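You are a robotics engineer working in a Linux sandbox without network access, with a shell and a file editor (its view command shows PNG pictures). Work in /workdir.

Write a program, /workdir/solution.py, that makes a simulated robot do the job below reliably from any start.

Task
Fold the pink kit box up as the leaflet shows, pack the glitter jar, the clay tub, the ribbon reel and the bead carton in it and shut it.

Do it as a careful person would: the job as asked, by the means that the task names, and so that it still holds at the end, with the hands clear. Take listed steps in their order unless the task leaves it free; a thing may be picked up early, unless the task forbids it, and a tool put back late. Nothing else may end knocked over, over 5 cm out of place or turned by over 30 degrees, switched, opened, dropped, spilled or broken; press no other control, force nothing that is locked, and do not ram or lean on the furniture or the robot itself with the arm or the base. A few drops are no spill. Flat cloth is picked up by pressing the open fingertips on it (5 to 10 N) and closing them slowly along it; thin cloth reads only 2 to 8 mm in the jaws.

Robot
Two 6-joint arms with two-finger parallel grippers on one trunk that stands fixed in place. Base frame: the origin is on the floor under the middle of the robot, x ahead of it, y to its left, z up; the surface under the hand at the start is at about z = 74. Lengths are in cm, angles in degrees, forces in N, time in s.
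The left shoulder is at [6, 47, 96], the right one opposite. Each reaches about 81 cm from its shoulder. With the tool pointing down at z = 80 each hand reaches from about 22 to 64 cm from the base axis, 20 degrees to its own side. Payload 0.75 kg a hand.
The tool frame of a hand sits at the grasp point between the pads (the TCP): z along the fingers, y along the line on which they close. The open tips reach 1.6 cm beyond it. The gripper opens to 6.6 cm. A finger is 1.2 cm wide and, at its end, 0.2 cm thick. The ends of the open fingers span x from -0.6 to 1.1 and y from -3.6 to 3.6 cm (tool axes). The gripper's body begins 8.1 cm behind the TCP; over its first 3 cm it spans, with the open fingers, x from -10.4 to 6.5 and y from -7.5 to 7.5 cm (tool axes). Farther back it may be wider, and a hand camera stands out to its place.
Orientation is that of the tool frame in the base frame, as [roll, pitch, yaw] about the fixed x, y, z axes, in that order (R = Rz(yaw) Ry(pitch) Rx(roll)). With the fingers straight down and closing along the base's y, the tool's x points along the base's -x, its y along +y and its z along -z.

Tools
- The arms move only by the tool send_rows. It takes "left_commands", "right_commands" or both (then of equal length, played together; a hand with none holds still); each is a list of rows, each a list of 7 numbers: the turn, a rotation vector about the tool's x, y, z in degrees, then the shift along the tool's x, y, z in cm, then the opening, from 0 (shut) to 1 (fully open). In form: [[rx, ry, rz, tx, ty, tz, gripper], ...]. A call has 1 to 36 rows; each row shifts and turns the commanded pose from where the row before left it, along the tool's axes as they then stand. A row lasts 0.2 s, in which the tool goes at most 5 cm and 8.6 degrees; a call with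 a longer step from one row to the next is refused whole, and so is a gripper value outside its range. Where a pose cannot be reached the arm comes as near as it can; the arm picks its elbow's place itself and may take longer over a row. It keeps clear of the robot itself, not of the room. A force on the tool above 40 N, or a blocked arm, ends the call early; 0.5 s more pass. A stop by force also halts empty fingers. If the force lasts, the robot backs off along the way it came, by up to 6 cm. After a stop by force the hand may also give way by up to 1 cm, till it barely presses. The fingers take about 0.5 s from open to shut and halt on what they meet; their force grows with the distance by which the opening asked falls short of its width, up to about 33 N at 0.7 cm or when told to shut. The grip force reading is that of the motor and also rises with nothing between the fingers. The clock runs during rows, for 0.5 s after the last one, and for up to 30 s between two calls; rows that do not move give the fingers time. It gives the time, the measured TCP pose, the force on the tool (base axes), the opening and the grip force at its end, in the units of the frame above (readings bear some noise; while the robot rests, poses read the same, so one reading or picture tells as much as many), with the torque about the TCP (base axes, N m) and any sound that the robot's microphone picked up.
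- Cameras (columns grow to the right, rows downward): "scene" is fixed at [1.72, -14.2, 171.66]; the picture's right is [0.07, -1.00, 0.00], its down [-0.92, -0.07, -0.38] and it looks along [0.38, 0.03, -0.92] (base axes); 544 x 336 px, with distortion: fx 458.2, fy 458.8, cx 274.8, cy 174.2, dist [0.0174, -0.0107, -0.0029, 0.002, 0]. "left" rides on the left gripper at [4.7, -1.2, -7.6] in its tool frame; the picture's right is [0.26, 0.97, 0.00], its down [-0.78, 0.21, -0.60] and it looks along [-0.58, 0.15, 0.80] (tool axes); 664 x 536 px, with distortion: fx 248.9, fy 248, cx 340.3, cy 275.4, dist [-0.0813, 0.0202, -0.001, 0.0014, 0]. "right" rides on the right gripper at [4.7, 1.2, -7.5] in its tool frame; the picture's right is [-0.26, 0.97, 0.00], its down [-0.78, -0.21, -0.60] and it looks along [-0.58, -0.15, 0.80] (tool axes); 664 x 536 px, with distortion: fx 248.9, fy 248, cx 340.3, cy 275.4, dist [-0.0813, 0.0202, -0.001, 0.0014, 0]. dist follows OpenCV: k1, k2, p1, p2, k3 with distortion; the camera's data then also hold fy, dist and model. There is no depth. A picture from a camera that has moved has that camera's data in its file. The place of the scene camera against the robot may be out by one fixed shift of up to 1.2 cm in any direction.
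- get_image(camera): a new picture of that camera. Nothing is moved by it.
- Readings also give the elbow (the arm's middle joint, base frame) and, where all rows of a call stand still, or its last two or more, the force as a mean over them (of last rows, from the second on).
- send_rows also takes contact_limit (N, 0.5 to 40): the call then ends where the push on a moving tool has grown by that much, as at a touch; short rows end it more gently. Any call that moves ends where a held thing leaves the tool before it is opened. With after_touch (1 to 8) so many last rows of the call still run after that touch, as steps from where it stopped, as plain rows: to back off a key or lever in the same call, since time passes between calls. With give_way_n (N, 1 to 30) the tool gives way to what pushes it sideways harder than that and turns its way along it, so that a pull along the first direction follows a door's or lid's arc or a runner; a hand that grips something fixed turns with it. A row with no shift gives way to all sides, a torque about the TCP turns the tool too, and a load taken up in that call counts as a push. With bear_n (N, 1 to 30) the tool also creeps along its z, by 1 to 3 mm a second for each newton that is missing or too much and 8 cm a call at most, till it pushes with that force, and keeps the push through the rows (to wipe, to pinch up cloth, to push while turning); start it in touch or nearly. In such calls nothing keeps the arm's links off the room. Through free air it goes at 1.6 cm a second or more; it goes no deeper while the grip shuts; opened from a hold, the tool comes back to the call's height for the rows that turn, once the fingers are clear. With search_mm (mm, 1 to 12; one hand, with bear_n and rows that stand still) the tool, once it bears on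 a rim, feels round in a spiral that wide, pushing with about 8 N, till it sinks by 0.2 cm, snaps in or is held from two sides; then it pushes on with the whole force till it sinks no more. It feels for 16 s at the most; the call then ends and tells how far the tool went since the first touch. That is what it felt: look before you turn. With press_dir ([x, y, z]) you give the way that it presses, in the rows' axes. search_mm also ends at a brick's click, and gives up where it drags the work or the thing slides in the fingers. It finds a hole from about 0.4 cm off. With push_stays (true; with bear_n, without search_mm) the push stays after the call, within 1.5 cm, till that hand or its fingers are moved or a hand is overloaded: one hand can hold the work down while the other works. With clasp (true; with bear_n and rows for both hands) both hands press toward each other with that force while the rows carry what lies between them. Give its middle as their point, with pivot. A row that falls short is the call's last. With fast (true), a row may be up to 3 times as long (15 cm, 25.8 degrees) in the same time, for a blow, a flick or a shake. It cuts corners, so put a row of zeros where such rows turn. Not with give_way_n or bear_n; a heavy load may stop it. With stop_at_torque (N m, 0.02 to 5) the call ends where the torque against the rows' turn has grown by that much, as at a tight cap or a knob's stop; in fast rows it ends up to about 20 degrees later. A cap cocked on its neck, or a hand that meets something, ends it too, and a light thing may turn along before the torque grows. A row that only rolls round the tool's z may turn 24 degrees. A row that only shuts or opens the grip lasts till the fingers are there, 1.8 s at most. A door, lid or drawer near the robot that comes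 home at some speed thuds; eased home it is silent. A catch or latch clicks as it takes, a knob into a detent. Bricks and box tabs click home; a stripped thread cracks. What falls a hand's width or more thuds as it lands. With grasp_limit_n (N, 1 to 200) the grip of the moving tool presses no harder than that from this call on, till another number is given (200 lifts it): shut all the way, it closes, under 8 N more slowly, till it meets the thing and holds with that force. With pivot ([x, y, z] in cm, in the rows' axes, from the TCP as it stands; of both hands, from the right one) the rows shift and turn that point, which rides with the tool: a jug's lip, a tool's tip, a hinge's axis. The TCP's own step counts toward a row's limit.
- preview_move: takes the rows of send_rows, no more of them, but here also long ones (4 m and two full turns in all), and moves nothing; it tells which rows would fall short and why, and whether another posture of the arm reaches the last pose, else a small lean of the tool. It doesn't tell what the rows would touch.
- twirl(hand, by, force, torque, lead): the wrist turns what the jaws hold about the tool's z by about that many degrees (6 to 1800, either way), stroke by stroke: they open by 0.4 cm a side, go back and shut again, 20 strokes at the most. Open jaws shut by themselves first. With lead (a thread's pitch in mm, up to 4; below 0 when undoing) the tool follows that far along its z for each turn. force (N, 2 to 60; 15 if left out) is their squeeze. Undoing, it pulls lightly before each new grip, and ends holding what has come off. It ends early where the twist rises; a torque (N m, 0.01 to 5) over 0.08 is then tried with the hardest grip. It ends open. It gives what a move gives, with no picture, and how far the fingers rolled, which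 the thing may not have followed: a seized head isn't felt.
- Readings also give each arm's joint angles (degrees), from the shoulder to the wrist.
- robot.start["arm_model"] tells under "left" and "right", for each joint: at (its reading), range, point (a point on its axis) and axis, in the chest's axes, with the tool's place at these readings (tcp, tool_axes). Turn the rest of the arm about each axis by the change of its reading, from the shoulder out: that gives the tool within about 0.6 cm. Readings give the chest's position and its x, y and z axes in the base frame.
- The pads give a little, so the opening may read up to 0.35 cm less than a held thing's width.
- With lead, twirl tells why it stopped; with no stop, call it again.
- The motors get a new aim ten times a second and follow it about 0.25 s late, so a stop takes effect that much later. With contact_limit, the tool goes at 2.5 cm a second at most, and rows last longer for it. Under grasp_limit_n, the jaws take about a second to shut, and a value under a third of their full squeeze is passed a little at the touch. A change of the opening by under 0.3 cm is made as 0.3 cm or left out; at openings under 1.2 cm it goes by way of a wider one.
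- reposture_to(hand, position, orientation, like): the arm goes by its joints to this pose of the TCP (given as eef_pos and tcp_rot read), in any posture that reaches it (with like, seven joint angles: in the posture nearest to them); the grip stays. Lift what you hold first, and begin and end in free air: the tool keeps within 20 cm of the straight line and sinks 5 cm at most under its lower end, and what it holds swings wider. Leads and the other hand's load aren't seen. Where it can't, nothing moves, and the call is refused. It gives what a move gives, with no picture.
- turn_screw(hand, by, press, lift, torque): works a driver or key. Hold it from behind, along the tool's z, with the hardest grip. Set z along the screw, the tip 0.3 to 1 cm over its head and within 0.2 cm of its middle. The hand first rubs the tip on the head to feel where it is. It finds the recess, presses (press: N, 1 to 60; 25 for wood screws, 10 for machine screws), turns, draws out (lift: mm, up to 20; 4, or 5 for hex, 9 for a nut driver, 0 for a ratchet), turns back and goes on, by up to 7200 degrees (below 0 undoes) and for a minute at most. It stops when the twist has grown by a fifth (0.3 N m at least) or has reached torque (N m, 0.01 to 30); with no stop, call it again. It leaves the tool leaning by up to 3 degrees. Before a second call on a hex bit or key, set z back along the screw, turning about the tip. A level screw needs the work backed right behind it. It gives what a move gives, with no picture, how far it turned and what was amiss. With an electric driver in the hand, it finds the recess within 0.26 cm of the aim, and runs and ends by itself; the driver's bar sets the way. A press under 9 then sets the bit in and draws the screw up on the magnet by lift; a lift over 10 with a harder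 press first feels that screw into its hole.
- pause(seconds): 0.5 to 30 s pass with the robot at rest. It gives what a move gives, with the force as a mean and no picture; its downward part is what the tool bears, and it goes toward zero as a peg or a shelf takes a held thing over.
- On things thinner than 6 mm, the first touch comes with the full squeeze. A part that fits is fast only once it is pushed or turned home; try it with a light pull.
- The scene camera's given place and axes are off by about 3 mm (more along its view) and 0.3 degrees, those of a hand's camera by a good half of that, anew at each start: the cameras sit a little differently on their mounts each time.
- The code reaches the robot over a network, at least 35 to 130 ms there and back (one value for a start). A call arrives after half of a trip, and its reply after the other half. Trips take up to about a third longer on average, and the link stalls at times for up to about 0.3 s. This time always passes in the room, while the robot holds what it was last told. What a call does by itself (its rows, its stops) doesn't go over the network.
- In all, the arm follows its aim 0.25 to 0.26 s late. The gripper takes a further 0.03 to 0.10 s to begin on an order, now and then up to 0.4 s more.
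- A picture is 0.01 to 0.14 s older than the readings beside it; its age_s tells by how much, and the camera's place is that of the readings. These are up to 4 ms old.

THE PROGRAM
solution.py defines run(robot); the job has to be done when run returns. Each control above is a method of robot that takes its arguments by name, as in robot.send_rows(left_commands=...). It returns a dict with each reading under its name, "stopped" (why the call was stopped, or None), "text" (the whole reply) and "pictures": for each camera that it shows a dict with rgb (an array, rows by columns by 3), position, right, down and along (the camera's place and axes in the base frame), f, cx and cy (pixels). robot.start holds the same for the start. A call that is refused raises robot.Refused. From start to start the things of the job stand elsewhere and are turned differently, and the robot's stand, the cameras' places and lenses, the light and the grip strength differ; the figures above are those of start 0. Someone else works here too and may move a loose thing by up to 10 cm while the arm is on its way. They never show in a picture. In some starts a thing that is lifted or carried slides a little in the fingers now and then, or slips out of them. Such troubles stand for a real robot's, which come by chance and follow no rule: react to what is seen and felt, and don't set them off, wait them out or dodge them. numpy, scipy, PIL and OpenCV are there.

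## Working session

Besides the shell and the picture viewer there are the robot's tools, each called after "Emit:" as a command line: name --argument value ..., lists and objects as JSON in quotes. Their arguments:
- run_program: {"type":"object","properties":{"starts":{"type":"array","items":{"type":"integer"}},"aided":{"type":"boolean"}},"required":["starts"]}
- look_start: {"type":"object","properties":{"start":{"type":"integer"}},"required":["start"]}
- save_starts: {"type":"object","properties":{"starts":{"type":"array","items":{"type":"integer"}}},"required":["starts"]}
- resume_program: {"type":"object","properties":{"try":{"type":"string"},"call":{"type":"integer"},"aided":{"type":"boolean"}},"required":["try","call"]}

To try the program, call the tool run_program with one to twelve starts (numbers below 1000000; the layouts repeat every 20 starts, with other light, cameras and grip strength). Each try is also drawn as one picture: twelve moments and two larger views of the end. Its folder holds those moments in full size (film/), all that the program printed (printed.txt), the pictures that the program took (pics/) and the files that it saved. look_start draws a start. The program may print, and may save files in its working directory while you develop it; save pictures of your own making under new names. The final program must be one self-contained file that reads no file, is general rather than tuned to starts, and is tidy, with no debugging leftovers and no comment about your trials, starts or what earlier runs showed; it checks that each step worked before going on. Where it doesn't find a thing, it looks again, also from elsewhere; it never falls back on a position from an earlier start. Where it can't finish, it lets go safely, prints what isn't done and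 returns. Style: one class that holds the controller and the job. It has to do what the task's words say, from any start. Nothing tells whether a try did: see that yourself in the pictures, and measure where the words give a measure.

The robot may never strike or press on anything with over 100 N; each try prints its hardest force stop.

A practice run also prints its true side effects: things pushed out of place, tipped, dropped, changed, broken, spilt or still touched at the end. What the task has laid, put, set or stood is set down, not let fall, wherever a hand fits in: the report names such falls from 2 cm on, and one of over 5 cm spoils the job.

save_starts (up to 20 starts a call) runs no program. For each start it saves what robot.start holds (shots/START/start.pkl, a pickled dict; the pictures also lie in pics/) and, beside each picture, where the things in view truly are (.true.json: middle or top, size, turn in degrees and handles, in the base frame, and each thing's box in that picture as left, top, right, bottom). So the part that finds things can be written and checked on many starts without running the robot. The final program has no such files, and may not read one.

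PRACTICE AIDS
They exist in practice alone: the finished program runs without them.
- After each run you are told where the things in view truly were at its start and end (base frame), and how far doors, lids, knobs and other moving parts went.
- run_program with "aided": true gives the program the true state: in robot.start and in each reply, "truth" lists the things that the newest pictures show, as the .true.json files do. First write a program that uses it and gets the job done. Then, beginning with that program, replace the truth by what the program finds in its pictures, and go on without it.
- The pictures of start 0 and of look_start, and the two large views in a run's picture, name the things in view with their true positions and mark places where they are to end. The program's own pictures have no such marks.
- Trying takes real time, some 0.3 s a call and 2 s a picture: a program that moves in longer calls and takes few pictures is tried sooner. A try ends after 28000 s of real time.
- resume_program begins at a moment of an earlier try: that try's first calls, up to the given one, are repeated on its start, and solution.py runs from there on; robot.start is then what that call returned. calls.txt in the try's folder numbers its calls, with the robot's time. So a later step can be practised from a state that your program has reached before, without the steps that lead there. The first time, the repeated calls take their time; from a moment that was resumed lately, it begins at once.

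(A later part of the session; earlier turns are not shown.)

```bash
cd /workdir; cat new/b_core.py
```

```text
class Job:
    """The controller of both arms, what it knows of the box and the goods, and the steps of the job."""

    def __init__(self, robot):
        self.robot = robot
        self.model, self.motor, self.offset, self.mount, self.seat, self.white = {}, {}, {}, {}, {}, {}
        self.command, self.aim, self.grip, self.push, self.lag, self.lean = {}, {}, {}, {}, {}, {}
        chest = np.array(robot.start["chest position"], float)
        for hand in HANDS:
            m = robot.start["arm_model"][hand]
            axes = unit(np.array(m["axis"])[JOINTS])
            self.model[hand] = dict(
                at=np.array(m["at"])[JOINTS], range=np.array(m["range"])[JOINTS],
                point=np.array(m["point"])[JOINTS] + chest, axis=axes, skew=np.cross(np.eye(3), axes[:, None]),
                tcp=np.array(m["tcp"]) + chest, axes=nearest_rotation(np.array(m["tool_axes"]).T))
        self.clicks = 0
        self.take(robot.start)
        for hand in HANDS:
            self.offset[hand], self.mount[hand], self.lean[hand] = np.zeros((3, 6))
            self.lag[hand] = np.array([[-0.1, -1.0, -0.45, -0.25, -0.3, -0.2], [0.1, 0.4, 0.5, 0.25, 0.3, 0.2]])
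            self.halt(hand)
        self.origin, self.axes, self.angle = np.zeros(3), np.eye(3), dict.fromkeys(CREASES, 0.0)
        self.carries = np.array([[self.hangs_on(panel, crease) for panel in PANELS] for crease in CREASES])
        self.leaflet = self.board = self.nearest = None
        self.goods, self.obstacles, self.slack = {}, np.zeros((1, 3)), 0.0

    # ---------------------------------------------------------------- readings and kinematics

    def take(self, reading):
        """Keep a reply, with the motor angles refined by its finer reading of the pose."""
        self.reading = reading
        self.clicks += sum(line.count("click") for line in reading.get("text", "").splitlines() if "heard" in line)
        for hand in HANDS:
            coarse = np.array(reading[hand + "_joint angles"], float)[JOINTS]
            self.motor[hand] = self.inverse(hand, *self.read_pose(hand), coarse)[0]

    def read_pose(self, hand):
        return np.array(self.reading[hand + "_eef_pos"], float), from_rpy(self.reading[hand + "_tcp_rot"])

    def pose(self, hand):
        """Where the TCP truly is."""
        return self.forward(hand, self.motor[hand] + self.offset[hand])

    def width(self, hand):
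        return self.reading[hand + "_width"]

    def forward(self, hand, q, jacobian=False):
        m = self.model[hand]
        angles = np.radians(q - m["at"])[:, None, None]
        rots = np.eye(3) + np.sin(angles) * m["skew"] + (1 - np.cos(angles)) * (m["skew"] @ m["skew"])
        for j in range(1, 6):
            rots[j] = rots[j - 1] @ rots[j]
        links = (rots @ (np.vstack([m["point"][1:], m["tcp"]]) - m["point"])[..., None])[..., 0]
        levers = np.cumsum(links[::-1], 0)[::-1]
        pose = m["point"][0] + levers[0], rots[5] @ m["axes"]
        if not jacobian:
            return pose
        slides = rots @ m["skew"] @ rots.transpose(0, 2, 1) @ levers[..., None]
        return *pose, np.hstack([np.radians(slides), rots @ m["axis"][..., None]])[..., 0].T

    def inverse(self, hand, pos, rot, q):
        """Joint angles near q for a TCP pose, and how far they miss it."""
        for _ in range(20):
            p, r, jac = self.forward(hand, q, True)
            miss = np.concatenate([pos - p, turn_of(rot @ r.T)])
            if abs(miss).max() < 2e-3:
                break
            step = np.linalg.solve(jac.T @ jac + 1e-5 * np.eye(6), jac.T @ miss)
            q = q + step * min(1.0, 15 / abs(step).max())
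        return q, abs(miss).max()

    def posture(self, hand, pos, rot):
        """The arm's usual joint angles for a TCP pose; None where it cannot be reached."""
        m = self.model[hand]
        wanted, known = pos - WRIST * rot[:, 2] - m["point"][1], m["tcp"] - WRIST * m["axes"][:, 2] - m["point"][1]
        if np.linalg.norm(wanted) > ARM:
            return None
        q = vec(m["at"][0] + np.degrees(np.arctan2(wanted[1], wanted[0]) - np.arctan2(known[1], known[0])), 25, 75, 0, 70, 0)
        q[5] = turn_of(self.forward(hand, q)[1].T @ rot)[2]
        q, miss = self.inverse(hand, pos, rot, q)
        q = (q + 180) % 360 - 180
        return q if miss < 0.05 and self.margin(hand, q) > 1 else None

    def margin(self, hand, q):
        """How far the nearest joint is from its end."""
        limits, motor = self.model[hand]["range"], q - self.offset[hand]
        return min((motor - limits[:, 0]).min(), (limits[:, 1] - motor).min())

    # ---------------------------------------------------------------- choosing a way

    def ease(self, hand, stops, q):
        """The least margin of the joints along a path; below zero where it cannot be followed."""
        least = 30.0
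        for pos, rot, *_ in stops:
            q, miss = self.inverse(hand, pos, rot, q)
            if miss > 0.05:
                return -1.0
            least = min(least, self.margin(hand, q) - 1, max(0.5, abs(q[4]) / 2 - 4))
        return least

    def room(self, stops, others=(), things=None, floor=-np.inf):
        """The least distance of a gripper from the stand, the leaflet, the table, the goods and the other gripper."""
        least = 5.0
        for pos, rot, opening, *_ in stops[::-1]:
            points = hull(pos, rot, opening)
            least = min(least, np.maximum(points[:, 0] - STAND[0], points[:, 2] - STAND[1]).min() - 1.2,
                        points[:len(BODY) * len(GRID), 2].min() - TABLE + 0.5,
                        ((points - self.leaflet[0]) @ self.leaflet[1]).min(),
                        gap(self.obstacles if things is None else things, pos, rot, opening) - 0.3)
            for other in others:
                if least < floor:
                    return least
                least = min(least, gap(points, *other[:3]) - 0.3, gap(hull(*other[:3]), pos, rot, opening) - 0.3)
        return least

    def choose(self, hand, make, options, others=(), things=None):
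        """Of some ways to do a move, listed by preference, the one with the most slack and the least turning."""
        best = (-np.inf, -9.0, None)
        for rank, option in enumerate(options):
            if best[0] > 3 * AMPLE - rank / len(options):
                break
            stops = make(option)
            q = self.posture(hand, *stops[0][:2])
            ease = -1 if q is None else self.ease(hand, stops, q)
            if ease > 0:
                slack = min(self.room(stops, others, things, best[1] - 0.1), ease / 3, AMPLE)
                merit = 3 * slack - abs(q - self.motor[hand]).max() / 400 - rank / len(options)
                best = max(best, (merit, slack, option), key=lambda entry: entry[0])
        self.slack = min(self.slack, best[1])
        if best[1] < -0.5:
            raise Unfinished(f"the {hand} hand finds no way to its work")
        return best[2]

    def best_path(self, hand, make, options, others=(), things=None):
        return make(self.choose(hand, make, list(options), others, things))

    # ---------------------------------------------------------------- motion

    def halt(self, hand):
        """Go on from where a hand is rather than from where it was sent."""
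        self.command[hand], self.aim[hand] = self.read_pose(hand), self.pose(hand)
        self.grip[hand], self.push[hand] = min(SPAN, self.width(hand)), np.zeros(3)

    def interpolate(self, hand, stops, step, swing):
        """Poses, row by row, through stops given as (position, axes, opening, push)."""
        (p0, r0), g0, f0 = self.aim[hand], self.grip[hand], self.push[hand]
        track = []
        for stop in stops:
            p1, r1, g1, f1 = (list(stop) + [None] * 3)[:4]
            p1 = p0 if p1 is None else np.asarray(p1, float)
            r1 = r0 if r1 is None else r1
            g1 = g0 if g1 is None else g1
            f1 = np.zeros(3) if f1 is None else np.asarray(f1, float)
            spin = turn_of(r0.T @ r1)
            count = int(max(1, np.ceil(np.linalg.norm(p1 - p0) / step - 1e-6), np.ceil(np.linalg.norm(spin) / swing - 1e-6)))
            for s in np.arange(1, count + 1) / count:
                track.append((p0 + s * (p1 - p0), r0 @ turn(s * spin), g0 + s * (g1 - g0), f0 + s * (f1 - f0)))
            p0, r0, g0, f0 = p1, r1, g1, f1
        return track

    def rows_for(self, hand, track):
        """Rows that make the true tool follow a track and push as asked, despite joint offsets and friction."""
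        last = self.motor[hand] + self.offset[hand]
        lean, lag, (p0, r0) = self.lean[hand], self.lag[hand], self.command[hand]
        rows, states = [], []
        for pos, rot, opening, push in track:
            q, miss = self.inverse(hand, pos, rot, last)
            if miss > 0.05 or self.margin(hand, q) < 0:
                raise Unfinished(f"the {hand} hand cannot reach {np.round(pos, 1)}")
            lean, last = np.clip(lean + (q - last) / 0.12, -1, 1), q
            motor = q - self.offset[hand] + lag.mean(0) + lean * (lag[1] - lag[0]) / 2
            if push.any():
                jac = self.forward(hand, q, True)[2]
                lever = np.degrees(jac[:3]) + np.cross(jac[3:].T, TIP * rot[:, 2]).T
                motor = motor + lever.T @ push / 100 / STIFFNESS
            p1, r1 = self.forward(hand, motor)
            spin = turn_of(r0.T @ r1)
            count = int(max(1, np.ceil(np.linalg.norm(p1 - p0) / 4.9), np.ceil(np.linalg.norm(spin) / 8.5)))
            for k in range(count):
                shift = (r0 @ turn(spin * k / count)).T @ (p1 - p0) / count
                rows.append([float(x) for x in (*spin / count, *shift, np.clip(opening / SPAN, 0, 1))])
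                states.append(((p0 + (p1 - p0) * (k + 1) / count, r0 @ turn(spin * (k + 1) / count)),
                               (pos, rot), opening, push, lean, motor))
            p0, r0 = p1, r1
        return rows, states

    def play(self, paths, step=1.5, swing=7.0, free=False, **options):
        """Run the paths of one hand or both; moves through free air also teach the joints' lag."""
        plans = {hand: self.rows_for(hand, self.interpolate(hand, stops, step, swing)) for hand, stops in paths.items()}
        length = max(len(rows) for rows, _ in plans.values())
        before = dict(self.motor)
        for rows, states in plans.values():
            while len(rows) < length:
                rows.append([0.0] * 6 + rows[-1][6:])
                states.append(states[-1])
        for first in range(0, length, 36):
            commands = {hand + "_commands": rows[first:first + 36] for hand, (rows, _) in plans.items()}
            self.take(self.robot.send_rows(**commands, **options))
            for hand, (_, states) in plans.items():
                state = states[min(first + 36, length) - 1]
                self.command[hand], self.aim[hand], self.grip[hand], self.push[hand], self.lean[hand], _ = state
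            if self.reading["stopped"] or "out of reach" in self.reading["text"] or "fell short" in self.reading["text"]:
                for hand in HANDS:
                    if hand in plans or hand in (self.reading["stopped"] or ""):
                        self.halt(hand)
                why = self.reading["stopped"] or "out of reach"
                raise (Slipped if "left the tool" in why else Unfinished)(f"a move ended early: {why}")
        for hand, (_, states) in plans.items():
            if free and abs(self.motor[hand][4]) > 15:
                self.learn(hand, states[-1][5], abs(self.motor[hand] - before[hand]) > 0.1, free == "high")

    def learn(self, hand, sent, moved, high):
        """Learn the joints' lag from where a free move ended; a large miss high in the air means that the command has shifted."""
        lag, lean = self.lag[hand], self.lean[hand]
        trail = lag.mean(0) + lean * (lag[1] - lag[0]) / 2
        miss = sent - self.motor[hand] - trail
        if abs(miss).max() < 1.5:
            change = np.clip(miss, -0.6, 0.6) * moved * (abs(lean) == 1)
            lag += change * (0.6 + 0.2 * np.outer((-1, 1), lean))
        elif high:
            self.command[hand] = self.forward(hand, self.motor[hand] + trail)
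            self.move(hand)

    def work_through(self, hand, stops, **options):
        """Follow a path on which the fingers pinch and lose the card as it folds."""
        for stop in stops:
            with suppress(Slipped):
                self.move(hand, *stop, **options)

    def move(self, hand, pos=None, rot=None, opening=None, push=None, **options):
        self.play({hand: [(pos, rot, opening, push)]}, **options)

    def shift(self, hand, by, opening=None):
        self.move(hand, self.aim[hand][0] + by, opening=opening, step=3)

    def wait(self, seconds):
        self.take(self.robot.pause(seconds=seconds))

    def clamp(self, hand, force, least, most):
        """Shut a hand on something of a known thickness."""
        self.move(hand, opening=0, grasp_limit_n=force)
        for _ in range(3):
            before = self.width(hand)
            self.move(hand)
            if before - self.width(hand) < 0.05:
                break
        if not least < self.width(hand) < most:
            raise Unfinished(f"the {hand} hand missed its hold")

    def travel(self, hand, pos, rot, opening):
        """Go up, across and down to a pose, clear of the box and all else."""
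        q0, q1 = self.motor[hand] + self.offset[hand], self.posture(hand, pos, rot)
        if q1 is None:
            raise Unfinished(f"the {hand} hand cannot reach {np.round(pos, 1)}")
        partner = HANDS[hand == "left"]
        others, (p0, r0) = [(*self.aim[partner], self.grip[partner])], self.aim[hand]
        things = np.vstack([self.obstacles, self.card(), self.card(edges=True)])
        best = (-np.inf, None)
        for height, by_joints in product(np.arange(TABLE + 9, TABLE + 40, 5), (False, True)):
            start, end = (vec(*p[:2], max(p[2], height)) for p in (p0, pos))
            (qa, miss_a), (qb, miss_b) = self.inverse(hand, start, r0, q0), self.inverse(hand, end, rot, q1)
            count = int(max(np.linalg.norm(end - start) / 4.0, abs(qb - qa).max() / 7.5)) + 1
            across = []
            for s in np.arange(count + 1) / count:
                p, r = self.forward(hand, qa + s * (qb - qa))
                across.append((p if by_joints else start + s * (end - start), r, self.grip[hand] + s * (opening - self.grip[hand])))
            if max(miss_a, miss_b) < 0.05 and self.ease(hand, across, qa) > 0:
                best = max(best, (self.room(across, others, things), across), key=lambda entry: entry[0])
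                if best[0] > 2:
                    break
        if best[0] < -0.5:
            raise Unfinished(f"the {hand} hand has no free way to {np.round(pos, 1)}")
        self.play({hand: best[1] + [(pos, rot, opening)]}, step=4.2, swing=8.2, free="high")

    def approach(self, hand, stops):
        """Travel to the first of some stops, and go on gently through the others."""
        self.travel(hand, *stops[0][:3])
        for stop in stops[1:]:
            pushing = len(stop) > 3
            self.move(hand, *stop, step=0.3 if pushing else 1.4, free=not pushing)

    def let_go(self, hand):
        """Ease off, open a little, and back out of whatever a hand is in."""
        pos, rot = self.pose(hand)
        opening = min(SPAN, self.width(hand) + 1.5)
        for stop in ((pos, rot, opening), (pos - 5 * rot[:, 2] + UP, rot, opening), (pos - 5 * rot[:, 2] + 4 * UP, rot, opening)):
            try:
                self.move(hand, *stop)
            except Unfinished:
                continue
```

```bash
cd /workdir; sed -n 1,400p new/d_steps.py
```

```text
    # ---------------------------------------------------------------- putting the box where the hands can work on it

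    def clearance(self, points=None):
        """How far the box, or some points of it, are from all that they must not touch."""
        points = self.card(edges=True) if points is None else points
        apart = np.maximum(points[:, None] - self.obstacles, (-np.inf, -np.inf, 0))
        return min(np.linalg.norm(apart, axis=2).min() - 1.0, ((points - self.leaflet[0]) @ self.leaflet[1]).min() - 2.5,
                   np.maximum(points[:, 0] - STAND[0] - 1, TABLE + 2 - points[:, 2]).min())

    def place_for(self, plan, usual):
        """The place nearest to a usual one at which a plan has slack; None if the box is best left where it is."""
        here, best, tried, weights = self.where(), (-0.9, None), [], vec(1, 1, 0.2)
        grid = np.array(list(product(np.arange(np.ceil(self.nearest), 48, 1.5), np.arange(-29, 0, 1.5), range(-42, 43, 6))))
        places = [None, *grid[np.argsort(np.linalg.norm((grid - usual) * weights, axis=1))]]
        for spread, enough, most in ((1, 0.9, 45), (0.35, 0.3, 160)):
            for place in places:
                spot = here if place is None else place
                if best[0] > enough or len(tried) >= most:
                    break
                if any(np.linalg.norm((spot - other) * weights) < spread * reach for other, reach in tried):
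                    continue
                self.put(spot)
                self.slack = min(AMPLE, self.clearance() + 1)
                if place is None or self.slack >= 1:
                    try:
                        plan()
                    except Unfinished:
                        self.slack = min(self.slack, -1)
                    best = max(best, (self.slack + (0.45 if place is None else -len(tried) / 400), place), key=lambda entry: entry[0])
                    tried.append((spot, np.clip(2.5 - 2 * self.slack, 1.6, 3.5)))
        self.put(here)
        return best[1]

    def arrange(self, plan, usual):
        """Move the box till a plan fits, and give that plan."""
        for _ in range(3):
            place = self.place_for(plan, usual)
            if place is None or np.linalg.norm((place - self.where()) * (1, 1, 0.2)) < 0.8:
                break
            self.slide_box(place)
            self.survey()
        return plan()

    def along_route(self, place, pose):
        """The poses that go with the box on its way to a place, round the board if that is in the way."""
        here = self.where()

        def route(detour, measure):
            results = []
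            for s in np.linspace(0, 1, 7):
                self.put(here + s * (place - here) - (0, detour * np.sin(np.pi * s), 0))
                results.append(measure())
            self.put(here)
            return results

        return route(max((0, 2, 4), key=lambda detour: min(0, *route(detour, self.clearance)[1:-1]) - 0.01 * detour), pose)

    def front_hold(self, along, lean, flip):
        """The left hand's pose round the double front wall."""
        _, y, z = self.axes.T
        rot = turn(-y * lean) @ tool_axes(-z, y * flip)
        return self.spot("base", along, 7.32, 1.7) - rot[:, 2] * TIP, rot, 0.0

    def side_hold(self, along, lean, flip, sign=1):
        """The right hand's pose round a raised side."""
        panel = "side+" if sign > 0 else "side-"
        x, _, z = self.frame(panel)[0].T
        rot = tool_axes(turn(z * lean * sign) @ x * -sign, z * flip)
        return self.spot(panel, 10.76 * sign, along) - rot[:, 2] * TIP, rot, 0.0

    def take_hold(self, hand, stop, press=0):
        """Come down over a wall and clamp it."""
        pos, rot, _ = stop
        self.approach(hand, [(pos + 5 * UP, rot, 3.2), (pos, rot, 3.2)])
        self.clamp(hand, 25, *((0.6, 1.3) if hand == "left" else (0.08, 0.6)))
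        if press:
            self.move(hand, push=-press * UP)

    def leave_hold(self, hand):
        if self.push[hand].any():
            self.move(hand, self.pose(hand)[0] + 0.1 * UP)
        self.move(hand, opening=max(3.0, self.grip[hand]))
        self.shift(hand, 5 * UP)

    def slide_box(self, place):
        """Slide the box by one of its walls or, while it has none, with two finger ends pressed on its base."""
        def fingers(flip, y):
            return self.spot("base", 0, y, HALF + TIP), tool_axes(-UP, self.axes[:, 0] * flip), 6.0, -12 * UP

        if self.hemmed():
            hand, pose, options = "left", self.front_hold, HOLDS
        elif self.angle["side+"] > 55:
            signs = (1, -1) if self.angle["side-"] > 55 else (1,)
            hand, pose, options = "right", self.side_hold, product((0, -2.6), (0, -15, -30), (1, -1), signs)
        else:
            hand, pose, options = "right", fingers, product((1, -1), (-3, -1))
        path = self.best_path(hand, lambda o: self.along_route(place, lambda: pose(*o)), options)
        self.park(HANDS[hand == "left"])
        if pose is fingers:
            pos, rot, opening, _ = path[0]
            self.approach(hand, [(pos + 4 * UP, rot, opening), (pos + 0.6 * UP, rot, opening), path[0]])
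        else:
            self.take_hold(hand, path[0])
        self.play({hand: path[1:]}, step=1, swing=3)
        inside = {name: self.in_box(name) for name in GOODS if self.packed(name)}
        self.put(place)
        self.goods.update({name: (self.spot("base", *spot, HALF), self.goods[name][1]) for name, spot in inside.items()})
        self.leave_hold(hand)

    def plan_pin(self, hand, tips, force, others, leans=(20, 30, 40), things=None):
        """Stops that end with a hand's shut fingers pressing on one of some points, out of the other hand's way."""
        def make(option):
            lean, tip, swivel, roll = option
            away = turn(UP * swivel * (1 if hand == "left" else -1)) @ unit((self.model[hand]["point"][1] - tips[tip]) * (1, 1, 0))
            rot = tool_axes(-UP * cs(lean)[0] - away * cs(lean)[1], away) @ turn(UP * roll)
            pos = tips[tip] - rot[:, 2] * TIP + UP * (0.6 * abs(rot[2, 0]) + 0.2 * abs(rot[2, 1]))
            return [(pos + 5 * UP, rot, 0.0), (pos + 0.6 * UP, rot, 0.0), (pos, rot, 0.0, -force * UP)]

        return self.best_path(hand, make, product(leans, range(len(tips)), (0, -30, -60), range(0, 360, 45)), others, things)

    def unpin(self, hand):
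        self.shift(hand, -6 * self.aim[hand][1][:, 2] + 3 * UP)

    def repeat(self, task, done, act, loose, tries, guesses=()):
        """Do a step and look at what came of it, till it is done."""
        trouble = "it did not take"
        for attempt in range(tries):
            if done():
                return
            try:
                act(attempt)
            except Unfinished as reason:
                trouble = reason
                for hand in HANDS:
                    self.let_go(hand)
            self.survey(loose, guesses)
        if not done():
            raise Unfinished(f"could not {task}: {trouble}")

    # ---------------------------------------------------------------- the sides

    def astride(self, panel, along, flip):
        """Poses across a crease, by the end of the inner finger: outward and up from the crease, leaning inward."""
        point, out, up = self.crease(panel, along)

        def at(x, z, lean, width, opening=None, press=0):
            rot = turn(np.cross(out, up) * lean) @ tool_axes(-up, out * flip)
            pos = point + out * x + up * z + rot @ vec(0, flip * width / 2, -TIP)
            return pos, rot, width if opening is None else opening, -up * press

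        return at

    def prise(self, panel, attempt):
        """Get a first side off the table: one finger sinks into the slit beside its back ear, so the hand can roll it up."""
        hand, along, tilt = "right", (-8.8, -9.6)[attempt // 3 % 2], (0, 0.8, -0.8, 0, 1.6, -1.6)[attempt % 6]

        def plan():
            return self.choose(hand, lambda f: [self.astride(panel, along, f)(*s) for s in ((-0.65, 3, -7, 5.9), (0.3, 0, 44, 4))], (1, -1))

        flip = self.arrange(plan, (35, -14, 0))
        at, (point, out, _) = self.astride(panel, along, flip), self.crease(panel, along)

        def outer(x, z, lean, width, opening=None, press=0, inward=0):
            pos, rot, opening, push = at(*vec(x, z) - width * cs(lean + tilt), lean + tilt, width, opening, press)
            return pos, rot, opening, push - out * inward

        def edge():
            pos, rot = self.pose(hand)
            return (pos + rot @ vec(0, flip * self.width(hand) / 2, TIP) - point) @ out

        self.approach(hand, [outer(4.95, 3, -3, 5.6)[:3], outer(4.95, 0.4, -3, 5.6)[:3]])
        self.move(hand, *outer(4.95, -HALF, -2.6, 5.6, press=8))
        self.move(hand, *outer(edge(), -HALF, -3, 4.9, 4.3, press=8), grasp_limit_n=5)
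        self.move(hand, *outer(edge(), -HALF, -7, self.width(hand), press=5, inward=1.5))
        self.move(hand, *outer(edge(), -HALF, -7, 4.08, press=5, inward=1.5), grasp_limit_n=22)
        self.move(hand, *outer(edge(), -HALF, 0.7, 4.08, press=12, inward=2), swing=3)
        self.move(hand, *outer(edge(), -HALF, 0.7, 3.9, 3.1, press=12))
        if self.width(hand) < 3.6:
            raise Unfinished("the finger did not find the slit")
        slit = edge() - 4.0

        def rolled(angle, opening=3.1, press=10, lift=0):
            return at(slit + 0.3 * cs(angle)[1], lift - HALF + 0.3 * cs(angle)[1], angle, 4.0, opening, press)

        self.play({hand: [rolled(angle) for angle in (11, 22, 33, 44)]}, swing=3)
        self.wait(5)
        self.move(hand, *rolled(20, press=2))
        self.play({hand: [rolled(20, 5.0, 0, 0.2), rolled(20, 5.0, 0, 1), rolled(8, 5.0, 0, 4)]})
        self.angle[panel] = 18.0

    def stroke(self, panel, top):
        """Bend a raised side farther: one finger holds the base down while the other draws the side's edge over."""
        hand, length, first = "right", CREASES[panel][3], self.angle[panel]

        def edge(angle):
            return length * cs(angle) + HALF * cs(angle - 90)

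        inner, hook = vec(-min(6.05 - edge(first)[0], 4.7), HALF), edge(first)[1] + HALF
        bends, lean, unhooked = [], -3.0, None
        for angle in np.linspace(first, top, int((top - first) / 6) + 1):
            reach = edge(angle) - inner
            if unhooked is None and angle - lean > 58:
                unhooked = angle, lean
            if unhooked is None:
                lean = np.degrees(np.arctan2(reach[1], reach[0]) - np.arcsin(min(1, hook / np.linalg.norm(reach))))
            else:
                lean = np.interp(angle, [unhooked[0], max(unhooked[0] + 1, 115)], [unhooked[1], 32])
            if lean > 38 or angle > 112 and inner[0] > -3 or angle > 140 and inner[0] > -4:
                break
            if angle - 90 < lean - 4.5:
                width = reach @ cs(lean) - 0.08 * reach @ cs(lean + 90)
            else:
                width = (HALF - inner @ cs(angle - 90)) / (cs(lean) @ cs(angle - 90))
            bends.append((*inner, lean, width, width - np.interp(angle, [20, 60], [0.5, 0.15]), 16))
            last = angle
        above = inner[0], 5.5, -3, SPAN

        def plan():
            return self.choose(hand, lambda f: [self.astride(panel, 0, f)(*s) for s in [above, (*inner, -3, SPAN)] + bends[::3] + bends[-1:]], (1, -1))

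        flip = self.arrange(plan, (35, -14, 0) if panel == "side+" else (39, -14, -10))
        at = self.astride(panel, 0, flip)
        self.approach(hand, [at(*above)[:3], at(inner[0], 0.7, -3, SPAN)[:3], at(*inner, -3, SPAN, press=16)])
        path = [at(*bend) for bend in bends]
        self.move(hand, *path[0], step=0.1, grasp_limit_n=12)
        self.play({hand: path[1:]})
        self.wait(6)
        back = [(pos, rot, opening + 0.3, 0.6 * push) for pos, rot, opening, push in path[::-1][:int(0.6 * len(path)):2]]
        self.play({hand: back + [at(*inner, 10, 6.5, press=3), at(inner[0], 1, 8, 6.5), at(inner[0], 5.5, 3, 6.5)]})
        self.angle[panel] = 0.63 * (last - 14)
        if last > 135:
            self.angle.update({ear + panel[-1]: -9.0 for ear in ("front ear", "back ear")})

    def hoist(self, panel, tips, top, usual):
        """Start a flat panel's crease: the left hand pins the panel, and the right turns the box up by its far side."""
        def raised(points, angle):
            pivot, out, up = self.crease(panel)
            spin = turn(np.cross(up, out) * angle)
            return (points - pivot + HALF * UP) @ spin.T + pivot - HALF * UP, spin

        def make(option):
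            pos, rot, _ = self.side_hold(-4 if self.angle["back ear+"] < 45 else -2.6, *option)
            return [(point, spin @ rot, 0.0) for point, spin in (raised(pos, angle) for angle in np.linspace(0, top, 7))]

        def plan():
            path = self.best_path("right", make, product((-15, -30), (1, -1)))
            rest = [other for other in PANELS if not self.hangs_on(other, panel)]
            self.slack = min(self.slack, *(self.clearance(raised(self.card(rest, edges=True), angle)[0]) + 1 for angle in (15, top)))
            card, _ = raised(self.card(rest), top)
            things = np.vstack([self.obstacles, card[card[:, 2] > TABLE + 2.5]])
            return path, self.plan_pin("left", [self.spot(panel, *tip, HALF) for tip in tips], 13, path[::3], things=things)

        path, pin = self.arrange(plan, usual)
        self.park("right")
        self.approach("left", pin)
        self.take_hold("right", path[0])
        self.play({"right": path[1:]}, swing=5)
        self.wait(5)
        self.play({"right": path[-2:2:-1]}, swing=5)
        self.unpin("left")
        self.play({"right": path[2::-1]}, swing=5)
        self.leave_hold("right")
        self.angle[panel] = 23.0

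    def raise_side(self, panel):
        """Bend a side till it stays upright: leaning out, it would lift its ears into the way of the front wall."""
        top = 148.0

        def act(attempt):
            nonlocal top
            if self.angle[panel] > 9:
                self.stroke(panel, top)
                top = min(top + 4 * (self.angle[panel] > 82), 160)
            elif panel == "side-":
                self.hoist(panel, [(-9.9, 4.5)], 45, (39.5, -14, -10))
            else:
                self.prise(panel, attempt)

        self.repeat("raise a side", lambda: self.angle[panel] > 84, act, {panel: (0, 96), "wing" + panel[-1]: (0, 24)}, 20)

    # ---------------------------------------------------------------- the ears and the front wall

    def bend(self, make, options, usual, force, seconds, back):
        """While the left hand steadies the box, clamp a panel, bend it, keep it bent, ease it back and leave it."""
        def plan():
            if self.hemmed():
                hold = self.best_path("left", lambda o: [self.front_hold(*o)], HOLDS)
                return hold, self.choose("right", make, options, hold)
            path = make(option := self.choose("right", make, options))
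            tips = sorted((self.spot("inner", x, 16.2, HALF) for x in (-6.5, 0, 6.5)), key=lambda tip: -np.linalg.norm(tip - path[0][0]))
            return self.plan_pin("left", tips, 10, path[1::2], (10, 20, 30, 40)), option

        steady, option = self.arrange(plan, usual)
        path = make(option)
        if self.hemmed():
            self.take_hold("left", steady[0], 12)
        else:
            self.park("right")
            self.approach("left", steady)
        self.approach("right", [stop for stop in path if stop[2]])
        self.clamp("right", force, 0.08, 0.6)
        self.play({"right": [stop for stop in path if not stop[2]]}, swing=8)
        self.wait(seconds)
        for _, stops in groupby(back(option), key=lambda stop: stop[2]):
            self.play({"right": list(stops)}, swing=8)
        (self.leave_hold if self.hemmed() else self.unpin)("left")

    def fold_ear(self, panel):
        """Take an ear by its faces and roll it in, far enough that it springs back to square."""
        side, sign = "side" + panel[-1], 1 if panel[-1] == "+" else -1
        y = 11.65 if "front" in panel else -11.25

        def at(flip, angle, opening, lift=0, lead=0):
            rot, _ = self.frame(panel, {panel: max(angle, lead), side: 88})
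            grip = tool_axes(-sign * rot[:, 0], rot[:, 2] * flip)
            return self.spot(panel, sign * (11.4 + lift), y, 0, {panel: angle, side: min(self.angle[side], 88)}) - grip[:, 2] * TIP, grip, opening

        def make(option):
            (flip, lead), first = option, self.angle[panel]
            opening = 2.8 + lead / 25
            return [at(flip, first, opening, 4, lead), at(flip, first, opening, 0, lead), at(flip, max(first, lead), opening)] + [
                at(flip, angle, 0.0) for angle in np.linspace(max(first, lead), 148, 10)[1:]]

        def back(option):
            return [at(option[0], *stop) for stop in ((134, 0.0), (120, 0.0), (105, 0.0), (90, 0.0), (90, 2.0), (90, 2.0, 4))]

        def act(_):
            flips, usual = ((1,), (35, -14, -15)) if panel == "front ear-" else ((1, -1), (36, -15, -6))
            self.bend(make, list(product(flips, (0, 15, 30))), usual, 15, 7, back)
            self.angle[panel] = 88.0

        self.repeat("fold an ear in", lambda: self.angle[panel] > 84, act, {panel: (-24, 102)}, 5)

    def hemmed(self):
        """Whether the front wall stands, which it only does with the inner wall down behind the ears."""
        return self.angle["front"] > 80

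    def roll_path(self, tilt, flip):
        """The left hand's way as its inner finger sweeps the front wall up, and the inner wall over the ears and down.

        An inner wall that is already bent over is held down instead, while the outer finger brings the front wall up.
        """
        x, y, z = self.axes.T
        first, bent = self.angle["front"], self.angle["top"] + self.angle["inner"]

        def at(tip, lean, width, push=(0, 0)):
            rot = turn(-x * lean) @ turn(-y * tilt) @ tool_axes(-z, y * flip)
            pos = self.origin + y * tip[0] + z * (tip[1] + 0.6 * cs(tilt)[1]) + rot @ vec(0, flip * width / 2, -TIP)
            return pos, rot, width, y * push[0] + z * push[1]

        def behind(wall, out=0.2, up=0.0, force=2):
            edge = (self.spot("inner", 0, 17.25, -HALF, {"front": wall}) - self.origin) @ self.axes
            return at((edge[1] + out, max(0.8, edge[2] - 2) + up), 25, 1.5, force * cs(wall + 90))

        def on(wall, bend, lean, width=None, push=(0, 0)):
            corner, depth = vec(7.65, 0) + 4.51 * cs(wall), np.interp(bend, [90, 150], [2.9, 3.6])
            tip = corner + 0.69 * cs(90 + min(bend, np.interp(bend, [90, 170], [65, 90]))) + depth * cs(bend + 90) + HALF * cs(bend)
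            width = width or (corner[0] + HALF - tip[0]) / cs(lean)[0] + np.interp(bend, [105, 150], [0.4, 0])
            return at(tip + (0.2 * (bend < 90), 0), lean, width, push)

        def down(bend, lean=0):
            return on(np.interp(bend, [135, 150], [85, 88]), bend, lean, None, (np.interp(bend, [120, 150], [4, 0]), -5 * cs(bend)[1]))

        def squeezed(width, lean, opening, press=0):
            pos, rot, _, push = at((7.8 - width, 0.9 + width * cs(lean)[1]), lean, width, (0, -press))
            return pos, rot, opening, push

        if first + bent < 115:
            sweep = [behind(first, 1.5, 6, 0), behind(first, 1.5, 0, 0)] + [behind(wall) for wall in np.linspace(first, 90, 7)]
            over = [on(92, bend, 25 - bend / 3, 1.5 + bend / 30, -5 * cs(bend)) for bend in range(15, 76, 15)] + [on(86, 68, 0, 4)]
            over += [down(90), down(105), down(120)]
        else:
            touch = ((self.spot("inner", 0, 15.2, -HALF) - self.origin) @ self.axes)[1:]
            sweep = [at(touch + (0.8, up), 20, 6.0) for up in (5, 1.2)]
            over = [at((6.0, 4.9), 20, 6.0), on(88, 105, 20), down(120, 10)]
        over += [down(135), down(150)]
        return sweep, over, [squeezed(2.4, 0, 2.4, 4), squeezed(1.5, 8, 0.9), squeezed(0.9, 0, 0.0)]

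    def start_roll(self, parts, usual):
        """Pin the base with the right hand and sweep the front wall upright, with room for so many parts of the roll."""
        def plan():
            option = self.choose("left", lambda o: sum(self.roll_path(*o)[:parts], []), list(product((0, 10, 20, 30), (1, -1))))
            path, tips = self.roll_path(*option), [self.spot("base", 0, y, HALF) for y in (-2, -4, -6)]
            return path, self.plan_pin("right", tips, 10, sum(path[:parts], [])[:-15:-2], things=self.standing())

        path, pin = self.arrange(plan, usual)
        self.park("left")
        self.approach("right", pin)
        self.approach("left", [stop[:3] for stop in path[0][:2]])
        self.angle["front"], self.clicks = 50.0, 0
        self.play({"left": path[0][1:]}, step=1, swing=4)
        return path

    def sweep_front(self):
        """Crease the front wall so far that it stays above the goods, and the box can come nearer to the left hand."""
        sweep = self.start_roll(1, (33, -15, 0))[0]
        self.wait(4)
        self.play({"left": [stop[:3] for stop in sweep[-2:2:-1]]})
        self.shift("left", 6 * UP + self.axes[:, 1])
```

```bash
cd /workdir; sed -n 400,740p new/d_steps.py; cat new/e_run.py
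```

```text
        self.shift("left", 6 * UP + self.axes[:, 1])
        self.unpin("right")

    def roll_front(self):
        """Roll the front wall over the ears, squeeze it and press its tabs home.

        The hand rocks as it squeezes, which lifts the tabs over the base on the way to their slots.
        """
        _, over, squeeze = self.start_roll(3, (33, -9, 0))
        self.work_through("left", over, step=1, swing=4)
        for lower in (0, 0.3, 0.6, 0.9):
            self.work_through("left", [(pos - lower * UP, *rest) for pos, *rest in squeeze], step=0.2, swing=2, grasp_limit_n=25)
            if self.width("left") < 1.2:
                break
        self.press_tabs(squeeze[-1][0] + 0.8 * UP)
        self.unpin("right")

    def press_tabs(self, grip):
        """Hold the double wall lightly and push down, so that the inner wall slides till its tabs click."""
        for force in (16, 20, 24):
            self.work_through("left", [(None, None, 1.3), (grip, None, 1.3)], step=0.3)
            self.clamp("left", 12, 0.6, 1.3)
            self.move("left", vec(*grip[:2], self.pose("left")[0][2] - 0.4), push=-force * UP, step=0.1)
            self.wait(2)
            self.move("left", self.pose("left")[0] + 0.1 * UP)
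            if self.clicks:
                break
        self.leave_hold("left")

    def standing(self):
        """Points on the board, the goods and those parts of the box that stand up."""
        card = np.vstack([self.card(), self.card(edges=True)])
        return np.vstack([self.obstacles, card[card[:, 2] > TABLE + 2.5]])

    def raise_front(self):
        def crease(_):
            if self.angle["front"] > 14:
                self.sweep_front()
            else:
                self.hoist("front", [(0, 9.3), (-4, 9.3)], 50, (33, -15, 0))

        def lock(_):
            if not self.hemmed():
                return self.roll_front()
            self.angle.update(LOCKED)
            hold = self.arrange(lambda: self.best_path("left", lambda o: [self.front_hold(*o)], HOLDS)[0], (33, -10, 0))
            self.park("right")
            self.take_hold("left", hold)
            self.press_tabs(hold[0])

        self.repeat("raise the front wall", lambda: self.angle["front"] > 38, crease, {"front": (0, 66)}, 7)
        self.repeat("lock the front wall", lambda: self.hemmed() and self.clicks, lock, {"front": (0, 96), "top": (0, 96), "inner": (0, 102)}, 6,
                    [LOCKED, dict(front=52, top=54, inner=35), dict(front=52, top=45, inner=0)])
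        self.angle.update(LOCKED)

    # ---------------------------------------------------------------- the lid, its wings and its flap

    def lid_grip(self, panel, x, y, flip, opening, angles, slant=0, out=0):
        """The right hand's pose on the faces of a part of the lid, from the lid's far end."""
        rot, _ = self.frame(panel, angles)
        grip = tool_axes(turn(rot[:, 2] * slant) @ rot[:, 1], rot[:, 2] * flip)
        return self.spot(panel, x, y, 0, angles) - grip[:, 2] * (TIP + out), grip, opening

    def raise_back(self):
        """Tip the box forward till its lid is off the table, take the lid by its flap and bend the back wall upright.

        The back ears are checked first: one that stands out would jam the wall.
        """
        sag = 0

        def tipped(angle, pose):
            place, edge = self.where(), self.spot("base", 0, 7.8, -HALF)
            self.axes = self.axes @ turn([-angle, 0, 0])
            self.origin = edge + self.axes @ vec(0, -7.8, HALF)
            result = pose()
            self.put(place)
            return result

        def flap(flip, wall, opening, out=0):
            lid = self.angle["lid"] if opening else np.interp(wall, [0, 30], [self.angle["lid"], 12])
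            return self.lid_grip("flap", 0, -27.3, flip, opening, dict(back=wall, lid=lid), out=out)

        def make(flip):
            first = self.angle["back"] - sag
            return [tipped(18, lambda: flap(flip, first, 5.0, out)) for out in (4.7, 0)] + [
                tipped(18 - 3 * k, lambda: flap(flip, first + (30 - first) * k / 6, 0.0)) for k in range(1, 7)] + [
                flap(flip, wall, 0.0) for wall in range(40, 91, 10)]

        def plan():
            holds = self.best_path("left", lambda o: [tipped(angle, lambda: self.front_hold(*o)) for angle in range(0, 19, 3)], HOLDS)
            self.slack = min(self.slack, self.clearance(self.card(angles=dict(back=20), edges=True)) + 1)
            return holds, self.choose("right", make, (1, -1), holds[:1])

        def act(attempt):
            nonlocal sag
            sag = (2, 7, 2, 12)[attempt % 4]
            self.survey(dict.fromkeys(("back ear+", "back ear-"), (48, 102)))
            self.fold_ear("back ear+")
            self.fold_ear("back ear-")
            holds, flip = self.arrange(plan, (35, -8, 0))
            path = make(flip)
            self.park("right")
            self.take_hold("left", holds[0])
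            self.travel("right", path[0][0] + 2 * UP, *path[0][1:])
            self.play({"left": holds[1:]}, step=1, swing=3)
            self.play({"right": path[:2]}, free=True)
            self.clamp("right", 30, 0.08, 0.6)
            for hold, stop in zip(holds[-2::-1], path[2:8]):
                self.play({"left": [hold], "right": [stop]}, step=3, swing=8)
            self.move("left", push=-12 * UP)
            self.play({"right": path[8:]}, swing=6)
            self.wait(10)
            self.play({"right": path[-2:8:-1]})
            self.angle.update(back=42.0, lid=self.angle["lid"] / 3)
            self.play({"right": [flap(flip, 46, 4.0), flap(flip, 46, 4.0, 5)]})
            self.leave_hold("left")

        self.repeat("raise the back wall", lambda: self.angle["back"] > 30, act, {"back": (0, 60), "lid": (0, 54)}, 6)

    def fold_wing(self, panel):
        sign = 1 if panel[-1] == "+" else -1

        def at(flip, angle, opening, out=0):
            return self.lid_grip(panel, sign * 10.8, -23.2, flip, opening, {panel: angle}, sign * 33, out)

        def make(flip):
            first = self.angle[panel]
            return [at(flip, first, 5.0, 4), at(flip, first, 5.0)] + [at(flip, angle, 0.0) for angle in np.linspace(first, 157, 9)[1:]]

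        def back(flip):
            return [at(flip, *stop) for stop in ((130, 0.0), (110, 0.0), (90, 0.0), (90, 1.6), (90, 1.6, 5))]

        def act(_):
            self.bend(make, (1, -1), (35, -6, -26 * sign), 30, 6, back)
            self.angle[panel] = 87.0

        self.repeat("fold a wing in", lambda: self.angle[panel] > 80, act, {panel: (0, 102), "back": (18, 60), "flap": (-18, 9)}, 5)

    def fold_flap(self):
        """The flap is left well short of square, so that it presses on the front wall and keeps the lid shut."""
        def at(flip, angle, wall, opening, out=0):
            return self.lid_grip("flap", 0, -27.8, flip, opening, dict(flap=angle, back=wall), out=out)

        def make(flip):
            first, wall = self.angle["flap"], self.angle["back"]
            return [at(flip, first, wall, 5.0, 4.7), at(flip, first, wall, 5.0)] + [
                at(flip, first + s * (105 - first), wall + min(1, 1.3 * s) * (22 - wall), 0.0) for s in np.linspace(0, 1, 9)[1:]]

        def back(flip):
            wall = self.angle["back"]
            return [at(flip, 89, 30, 0.0), at(flip, 74, 38, 0.0), at(flip, 60, wall, 0.0), at(flip, 60, wall, 2.5), at(flip, 60, wall, 2.5, 4.7)]

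        def act(_):
            self.bend(make, (1, -1), (35, -6, 0), 30, 5, back)
            self.angle["flap"] = 58.0

        self.repeat("fold the flap", lambda: self.angle["flap"] > 46, act, {"flap": (-18, 90), "back": (18, 60)}, 4)

    # ---------------------------------------------------------------- packing

    def in_box(self, name):
        """Where one of the goods stands, in the box's axes."""
        return ((self.goods[name][0] - self.origin) @ self.axes)[:2]

    def packed(self, name):
        """Whether one of the goods is in the box, out of the way of the wings and the flap."""
        (x, y), radius = self.in_box(name), GOODS[name][0] / 2
        return abs(x) + radius < 7.9 and -8 < y - radius and y + radius < 5.6

    def slot_for(self, name):
        """The free spot in the box that is nearest to the one meant for this thing."""
        radius = GOODS[name][0] / 2
        spots = np.array(list(product(np.arange(-3.4, 3.5, 0.2), np.arange(radius - 6.4, 5.0 - radius, 0.2))))
        merit = -np.linalg.norm(spots - SLOTS[name], axis=1)
        for other in GOODS:
            if other != name and abs(self.in_box(other)).max() < 8:
                apart = np.linalg.norm((spots - self.in_box(other)) * (0.8, 1), axis=1) - radius - GOODS[other][0] / 2
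                merit += 20 * np.minimum(apart - 0.6, 0)
        return self.spot("base", *spots[merit.argmax()], HALF)

    def plan_carry(self, name):
        """Stops of the left hand: over a thing, round it, over it again, over its slot and down in it."""
        (foot, yaw), slot, (length, width, *_) = self.goods[name], self.slot_for(name), GOODS[name]
        x, _, z = self.axes.T
        swivels = (0, 30, -30, 60, -60, 90) if length == width else sorted((yaw - self.where()[2] + k) % 360 - 180 for k in (90, 270, 0, 180))

        def make(option):
            lean, swivel, flip = option
            down = turn(-x * lean) @ tool_axes(-z, x * flip)
            up = turn(UP * swivel) @ down
            pick, place = (point + UP * (0.5 + 1.1 * cs(lean)[1] + TIP * cs(lean)[0]) for point in (foot, slot))
            high = TABLE + 5.6 - foot[2]
            return [(pick + 5 * UP, up, SPAN), (pick, up, SPAN), (pick + high * UP, up, width),
                    (place + (high + foot[2] - slot[2]) * UP, down, width), (place, down, width + 1)]

        card, others = self.card(edges=True), [other for other in GOODS if other != name and not self.packed(other)]
        things = np.vstack([self.things_around(others), card[card[:, 2] > TABLE + 5.5]])
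        things = things[things[:, 2] > BOARD + 0.1]
        return self.best_path("left", make, product((0, 10, 20, 30, 40), [s for s in swivels if abs(s) < 136], (1, -1)), things=things)

    def carry(self, name):
        """Take one of the goods, where a last look shows it, and set it down in the box."""
        length, width, _, _, _, force = GOODS[name]
        self.park("right")
        for _ in range(3):
            path = self.plan_carry(name)
            self.travel("left", *path[0])
            before, found = self.goods[name], self.spot_good(self.snap("left"), name)
            if found is None:
                raise Unfinished(f"the {name} is gone")
            self.goods[name] = found
            if np.linalg.norm(found[0] - before[0]) < 0.5:
                break
        path = self.plan_carry(name)
        self.move("left", *path[0], free=True)
        self.move("left", *path[1], step=0.5, contact_limit=12)
        self.clamp("left", force, width - 0.6, length + 0.5)
        try:
            self.move("left", path[2][0], step=1)
            self.move("left", *path[3][:2], step=2.5)
            self.move("left", path[4][0] + 0.8 * UP, step=0.5, contact_limit=12)
        except Slipped:
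            raise
        except Unfinished:
            pass
        self.set_down(path[4][0][2])

    def set_down(self, height):
        """Lower what the left hand holds till it stands, and leave it there."""
        with suppress(Unfinished):
            self.move("left", vec(*self.aim["left"][0][:2], height - 0.15), step=0.3, contact_limit=10)
        self.move("left", self.pose("left")[0] + 0.15 * UP, opening=min(SPAN, self.width("left") + 1.0))
        self.shift("left", -6 * self.aim["left"][1][:, 2])

    def pack(self):
        trouble = "they do not stay in it"
        for attempt in range(12):
            self.find_goods()
            waiting = [name for name in GOODS if not self.packed(name)]
            if not waiting:
                return
            try:
                self.arrange(lambda: self.plan_carry(waiting[0]), (32, -5, 6))
                self.carry(waiting[0])
            except Unfinished as reason:
                trouble = reason
                self.let_go("left")
            self.survey()
        raise Unfinished(f"could not pack the goods: {trouble}")

    # ---------------------------------------------------------------- shutting

    def shut(self):
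        return self.angle["back"] > 78 and self.angle["back"] + self.angle["lid"] > 173

    def push_path(self, flip):
        """The right hand's way as it pushes the lid over from behind; at the end its lower finger backs the box."""
        x, y, z = self.axes.T
        wall, lid = self.angle["back"], min(self.angle["lid"], 50)

        def at(wall, lid, off=0.0, force=0, backing=False):
            total = wall + lid
            tip = self.spot("lid", 2, -12.14 - np.interp(total, [110, 147], [10, 5.1]), -0.25 - off, dict(back=wall, lid=lid))
            across = turn(-x * np.interp(total, [45, 90, 110, 147], [12, 20, 32, 65])) @ z
            width = np.interp(total, [110, 147], [0, 6.5])
            if backing:
                across = tip - self.spot("base", 2, -7.9, 3.3)
                across, width = unit(across), min(SPAN, np.linalg.norm(across))
            rot = tool_axes(np.cross(across, x), across * flip)
            return tip - across * width / 2 - rot[:, 2] * TIP, rot, width, -force * UP

        pos, rot, width, _ = at(wall, lid, 2)
        return [(pos - 5 * y, rot, width), (pos, rot, width)] + [at(angle, lid) for angle in np.linspace(wall, 90, 5)] + [
            at(90, angle, force=3) for angle in np.linspace(lid, 57, 5)[1:]] + [at(90, 57, force=3, backing=True)]

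    def tuck_path(self, tilt, along, flip):
        """The left hand's way as it pinches the lid's front corner to bend the flap, lowers it into the box and presses the lid home."""
        x, y, z = self.axes.T
        first = self.angle["flap"]

        def at(middle, way, width, force=0):
            rot = tool_axes(way * cs(tilt)[0] + x * cs(tilt)[1], np.cross(x, way) * flip)
            return middle - way * 0.6 * cs(tilt)[1] - rot[:, 2] * TIP, rot, width, -force * UP

        def corner(lid, flap, past=0.0, reach=2.2, back=0.0, extra=0.0):
            angles = dict(back=90, lid=lid)
            _, inward, down = self.frame("lid", angles)[0].T
            (cosine, sine), point = cs(flap / 2), self.spot("lid", along, -26.4, 0, angles)
            way = down * cosine + inward * sine
            middle = point + way * (reach * sine - back) + inward * past
            return at(middle, turn(-x * 2.5 * back) @ way, 2 * (reach * cosine + HALF * sine) + extra)

        def press(height, lean, width, force=0):
            return at(self.spot("base", along, 4.0, height) + turn(-x * lean) @ y * width / 2, turn(-x * lean) @ -z, width, force)

        return [corner(57, first, 0, 2.4, 4.5, 1), corner(59, first, 0, 2.4, 0, 0.3)] + [corner(*stop) for stop in (
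            (61, first + 10, 0.6), (63, max(85, first + 12), 1.0), (65, 100, 1.2), (67, 110, 1.2), (72, 110, 1.2), (76, 110, 1.2),
            (80, 108, 1.0))] + [press(6.7, 15, 5), press(4.6, 0, 5.5, 8)]

    def shut_lid(self):
        """The right hand pushes the lid over while the left steadies the box; then the left tucks the flap in."""
        def steady(flip):
            x, y, z = self.axes.T
            rot = turn(-x * 40) @ tool_axes(-z, x * flip)
            pos = self.spot("base", 0, 7.6, 4.65) - turn(-x * 40) @ y * 0.6 - rot[:, 2] * TIP
            return [(pos + 4 * z, rot, 0.0), (pos + 0.5 * z, rot, 0.0), (pos, rot, 0.0, -14 * z)]

        def plan():
            push = self.best_path("right", self.push_path, (1, -1))
            pin = self.best_path("left", steady, (1, -1), push[-1:])
            return push, pin, self.best_path("left", lambda o: self.tuck_path(*o), product((0, 12, 24), (-2, -4), (1, -1)), push[-1:])

        def act(_):
            push, pin, tuck = self.arrange(plan, (34, -7, 6))
            y = self.axes[:, 1]
            self.park("right")
            self.approach("left", pin)
            self.approach("right", push[:2])
            self.play({"right": push[2:7]})
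            self.play({"right": push[7:]}, step=1)
            self.angle.update(back=90.0, lid=57.0)
            self.shift("left", 0.8 * UP + y)
            self.shift("left", 3 * UP + 4 * y)
            self.travel("left", *tuck[0][:3])
            self.move("left", grasp_limit_n=25)
            self.work_through("left", tuck[1:], step=0.7)
            self.wait(8)
            self.shift("left", 6 * UP + 3 * y)
            self.shift("right", 2 * UP - y)
            self.shift("right", 6 * UP)
            self.angle.update(back=88.0, lid=93.0, flap=85.0)

        self.repeat("shut the lid", self.shut, act, {"back": (30, 96), "lid": (0, 102), "flap": (45, 99)}, 5,
                    [dict(back=54, lid=45, flap=68), dict(back=45, lid=10, flap=60)])

    # ---------------------------------------------------------------- the whole job

    def steps(self):
        """The steps in the leaflet's order: what each is called, and how it is done."""
        return [("find the box and the goods", self.calibrate),
                *((f"raise the {panel}", partial(self.raise_side, panel)) for panel in ("side+", "side-")),
                *((f"fold the {panel}", partial(self.fold_ear, panel)) for panel in ("back ear-", "back ear+", "front ear+", "front ear-")),
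                ("roll and lock the front wall", self.raise_front), ("raise the back wall and the lid", self.raise_back),
                *((f"fold the {panel}", partial(self.fold_wing, panel)) for panel in ("wing+", "wing-")),
                ("fold the flap", self.fold_flap), ("pack the goods", self.pack), ("shut the lid", self.shut_lid)]

    def work(self):
        steps = self.steps()
        try:
            while steps:
                steps[0][1]()
                del steps[0]
            print("The box is folded, packed and shut.")
        except (Unfinished, self.robot.Refused) as reason:
            print(f"Stopped: {reason}. Not done: " + "; ".join(name for name, _ in steps))
            for hand in HANDS:
                with suppress(self.robot.Refused):
                    self.let_go(hand)
        for hand in HANDS:
            with suppress(Unfinished, self.robot.Refused):
                self.park(hand)


def run(robot):
    Job(robot).work()
```

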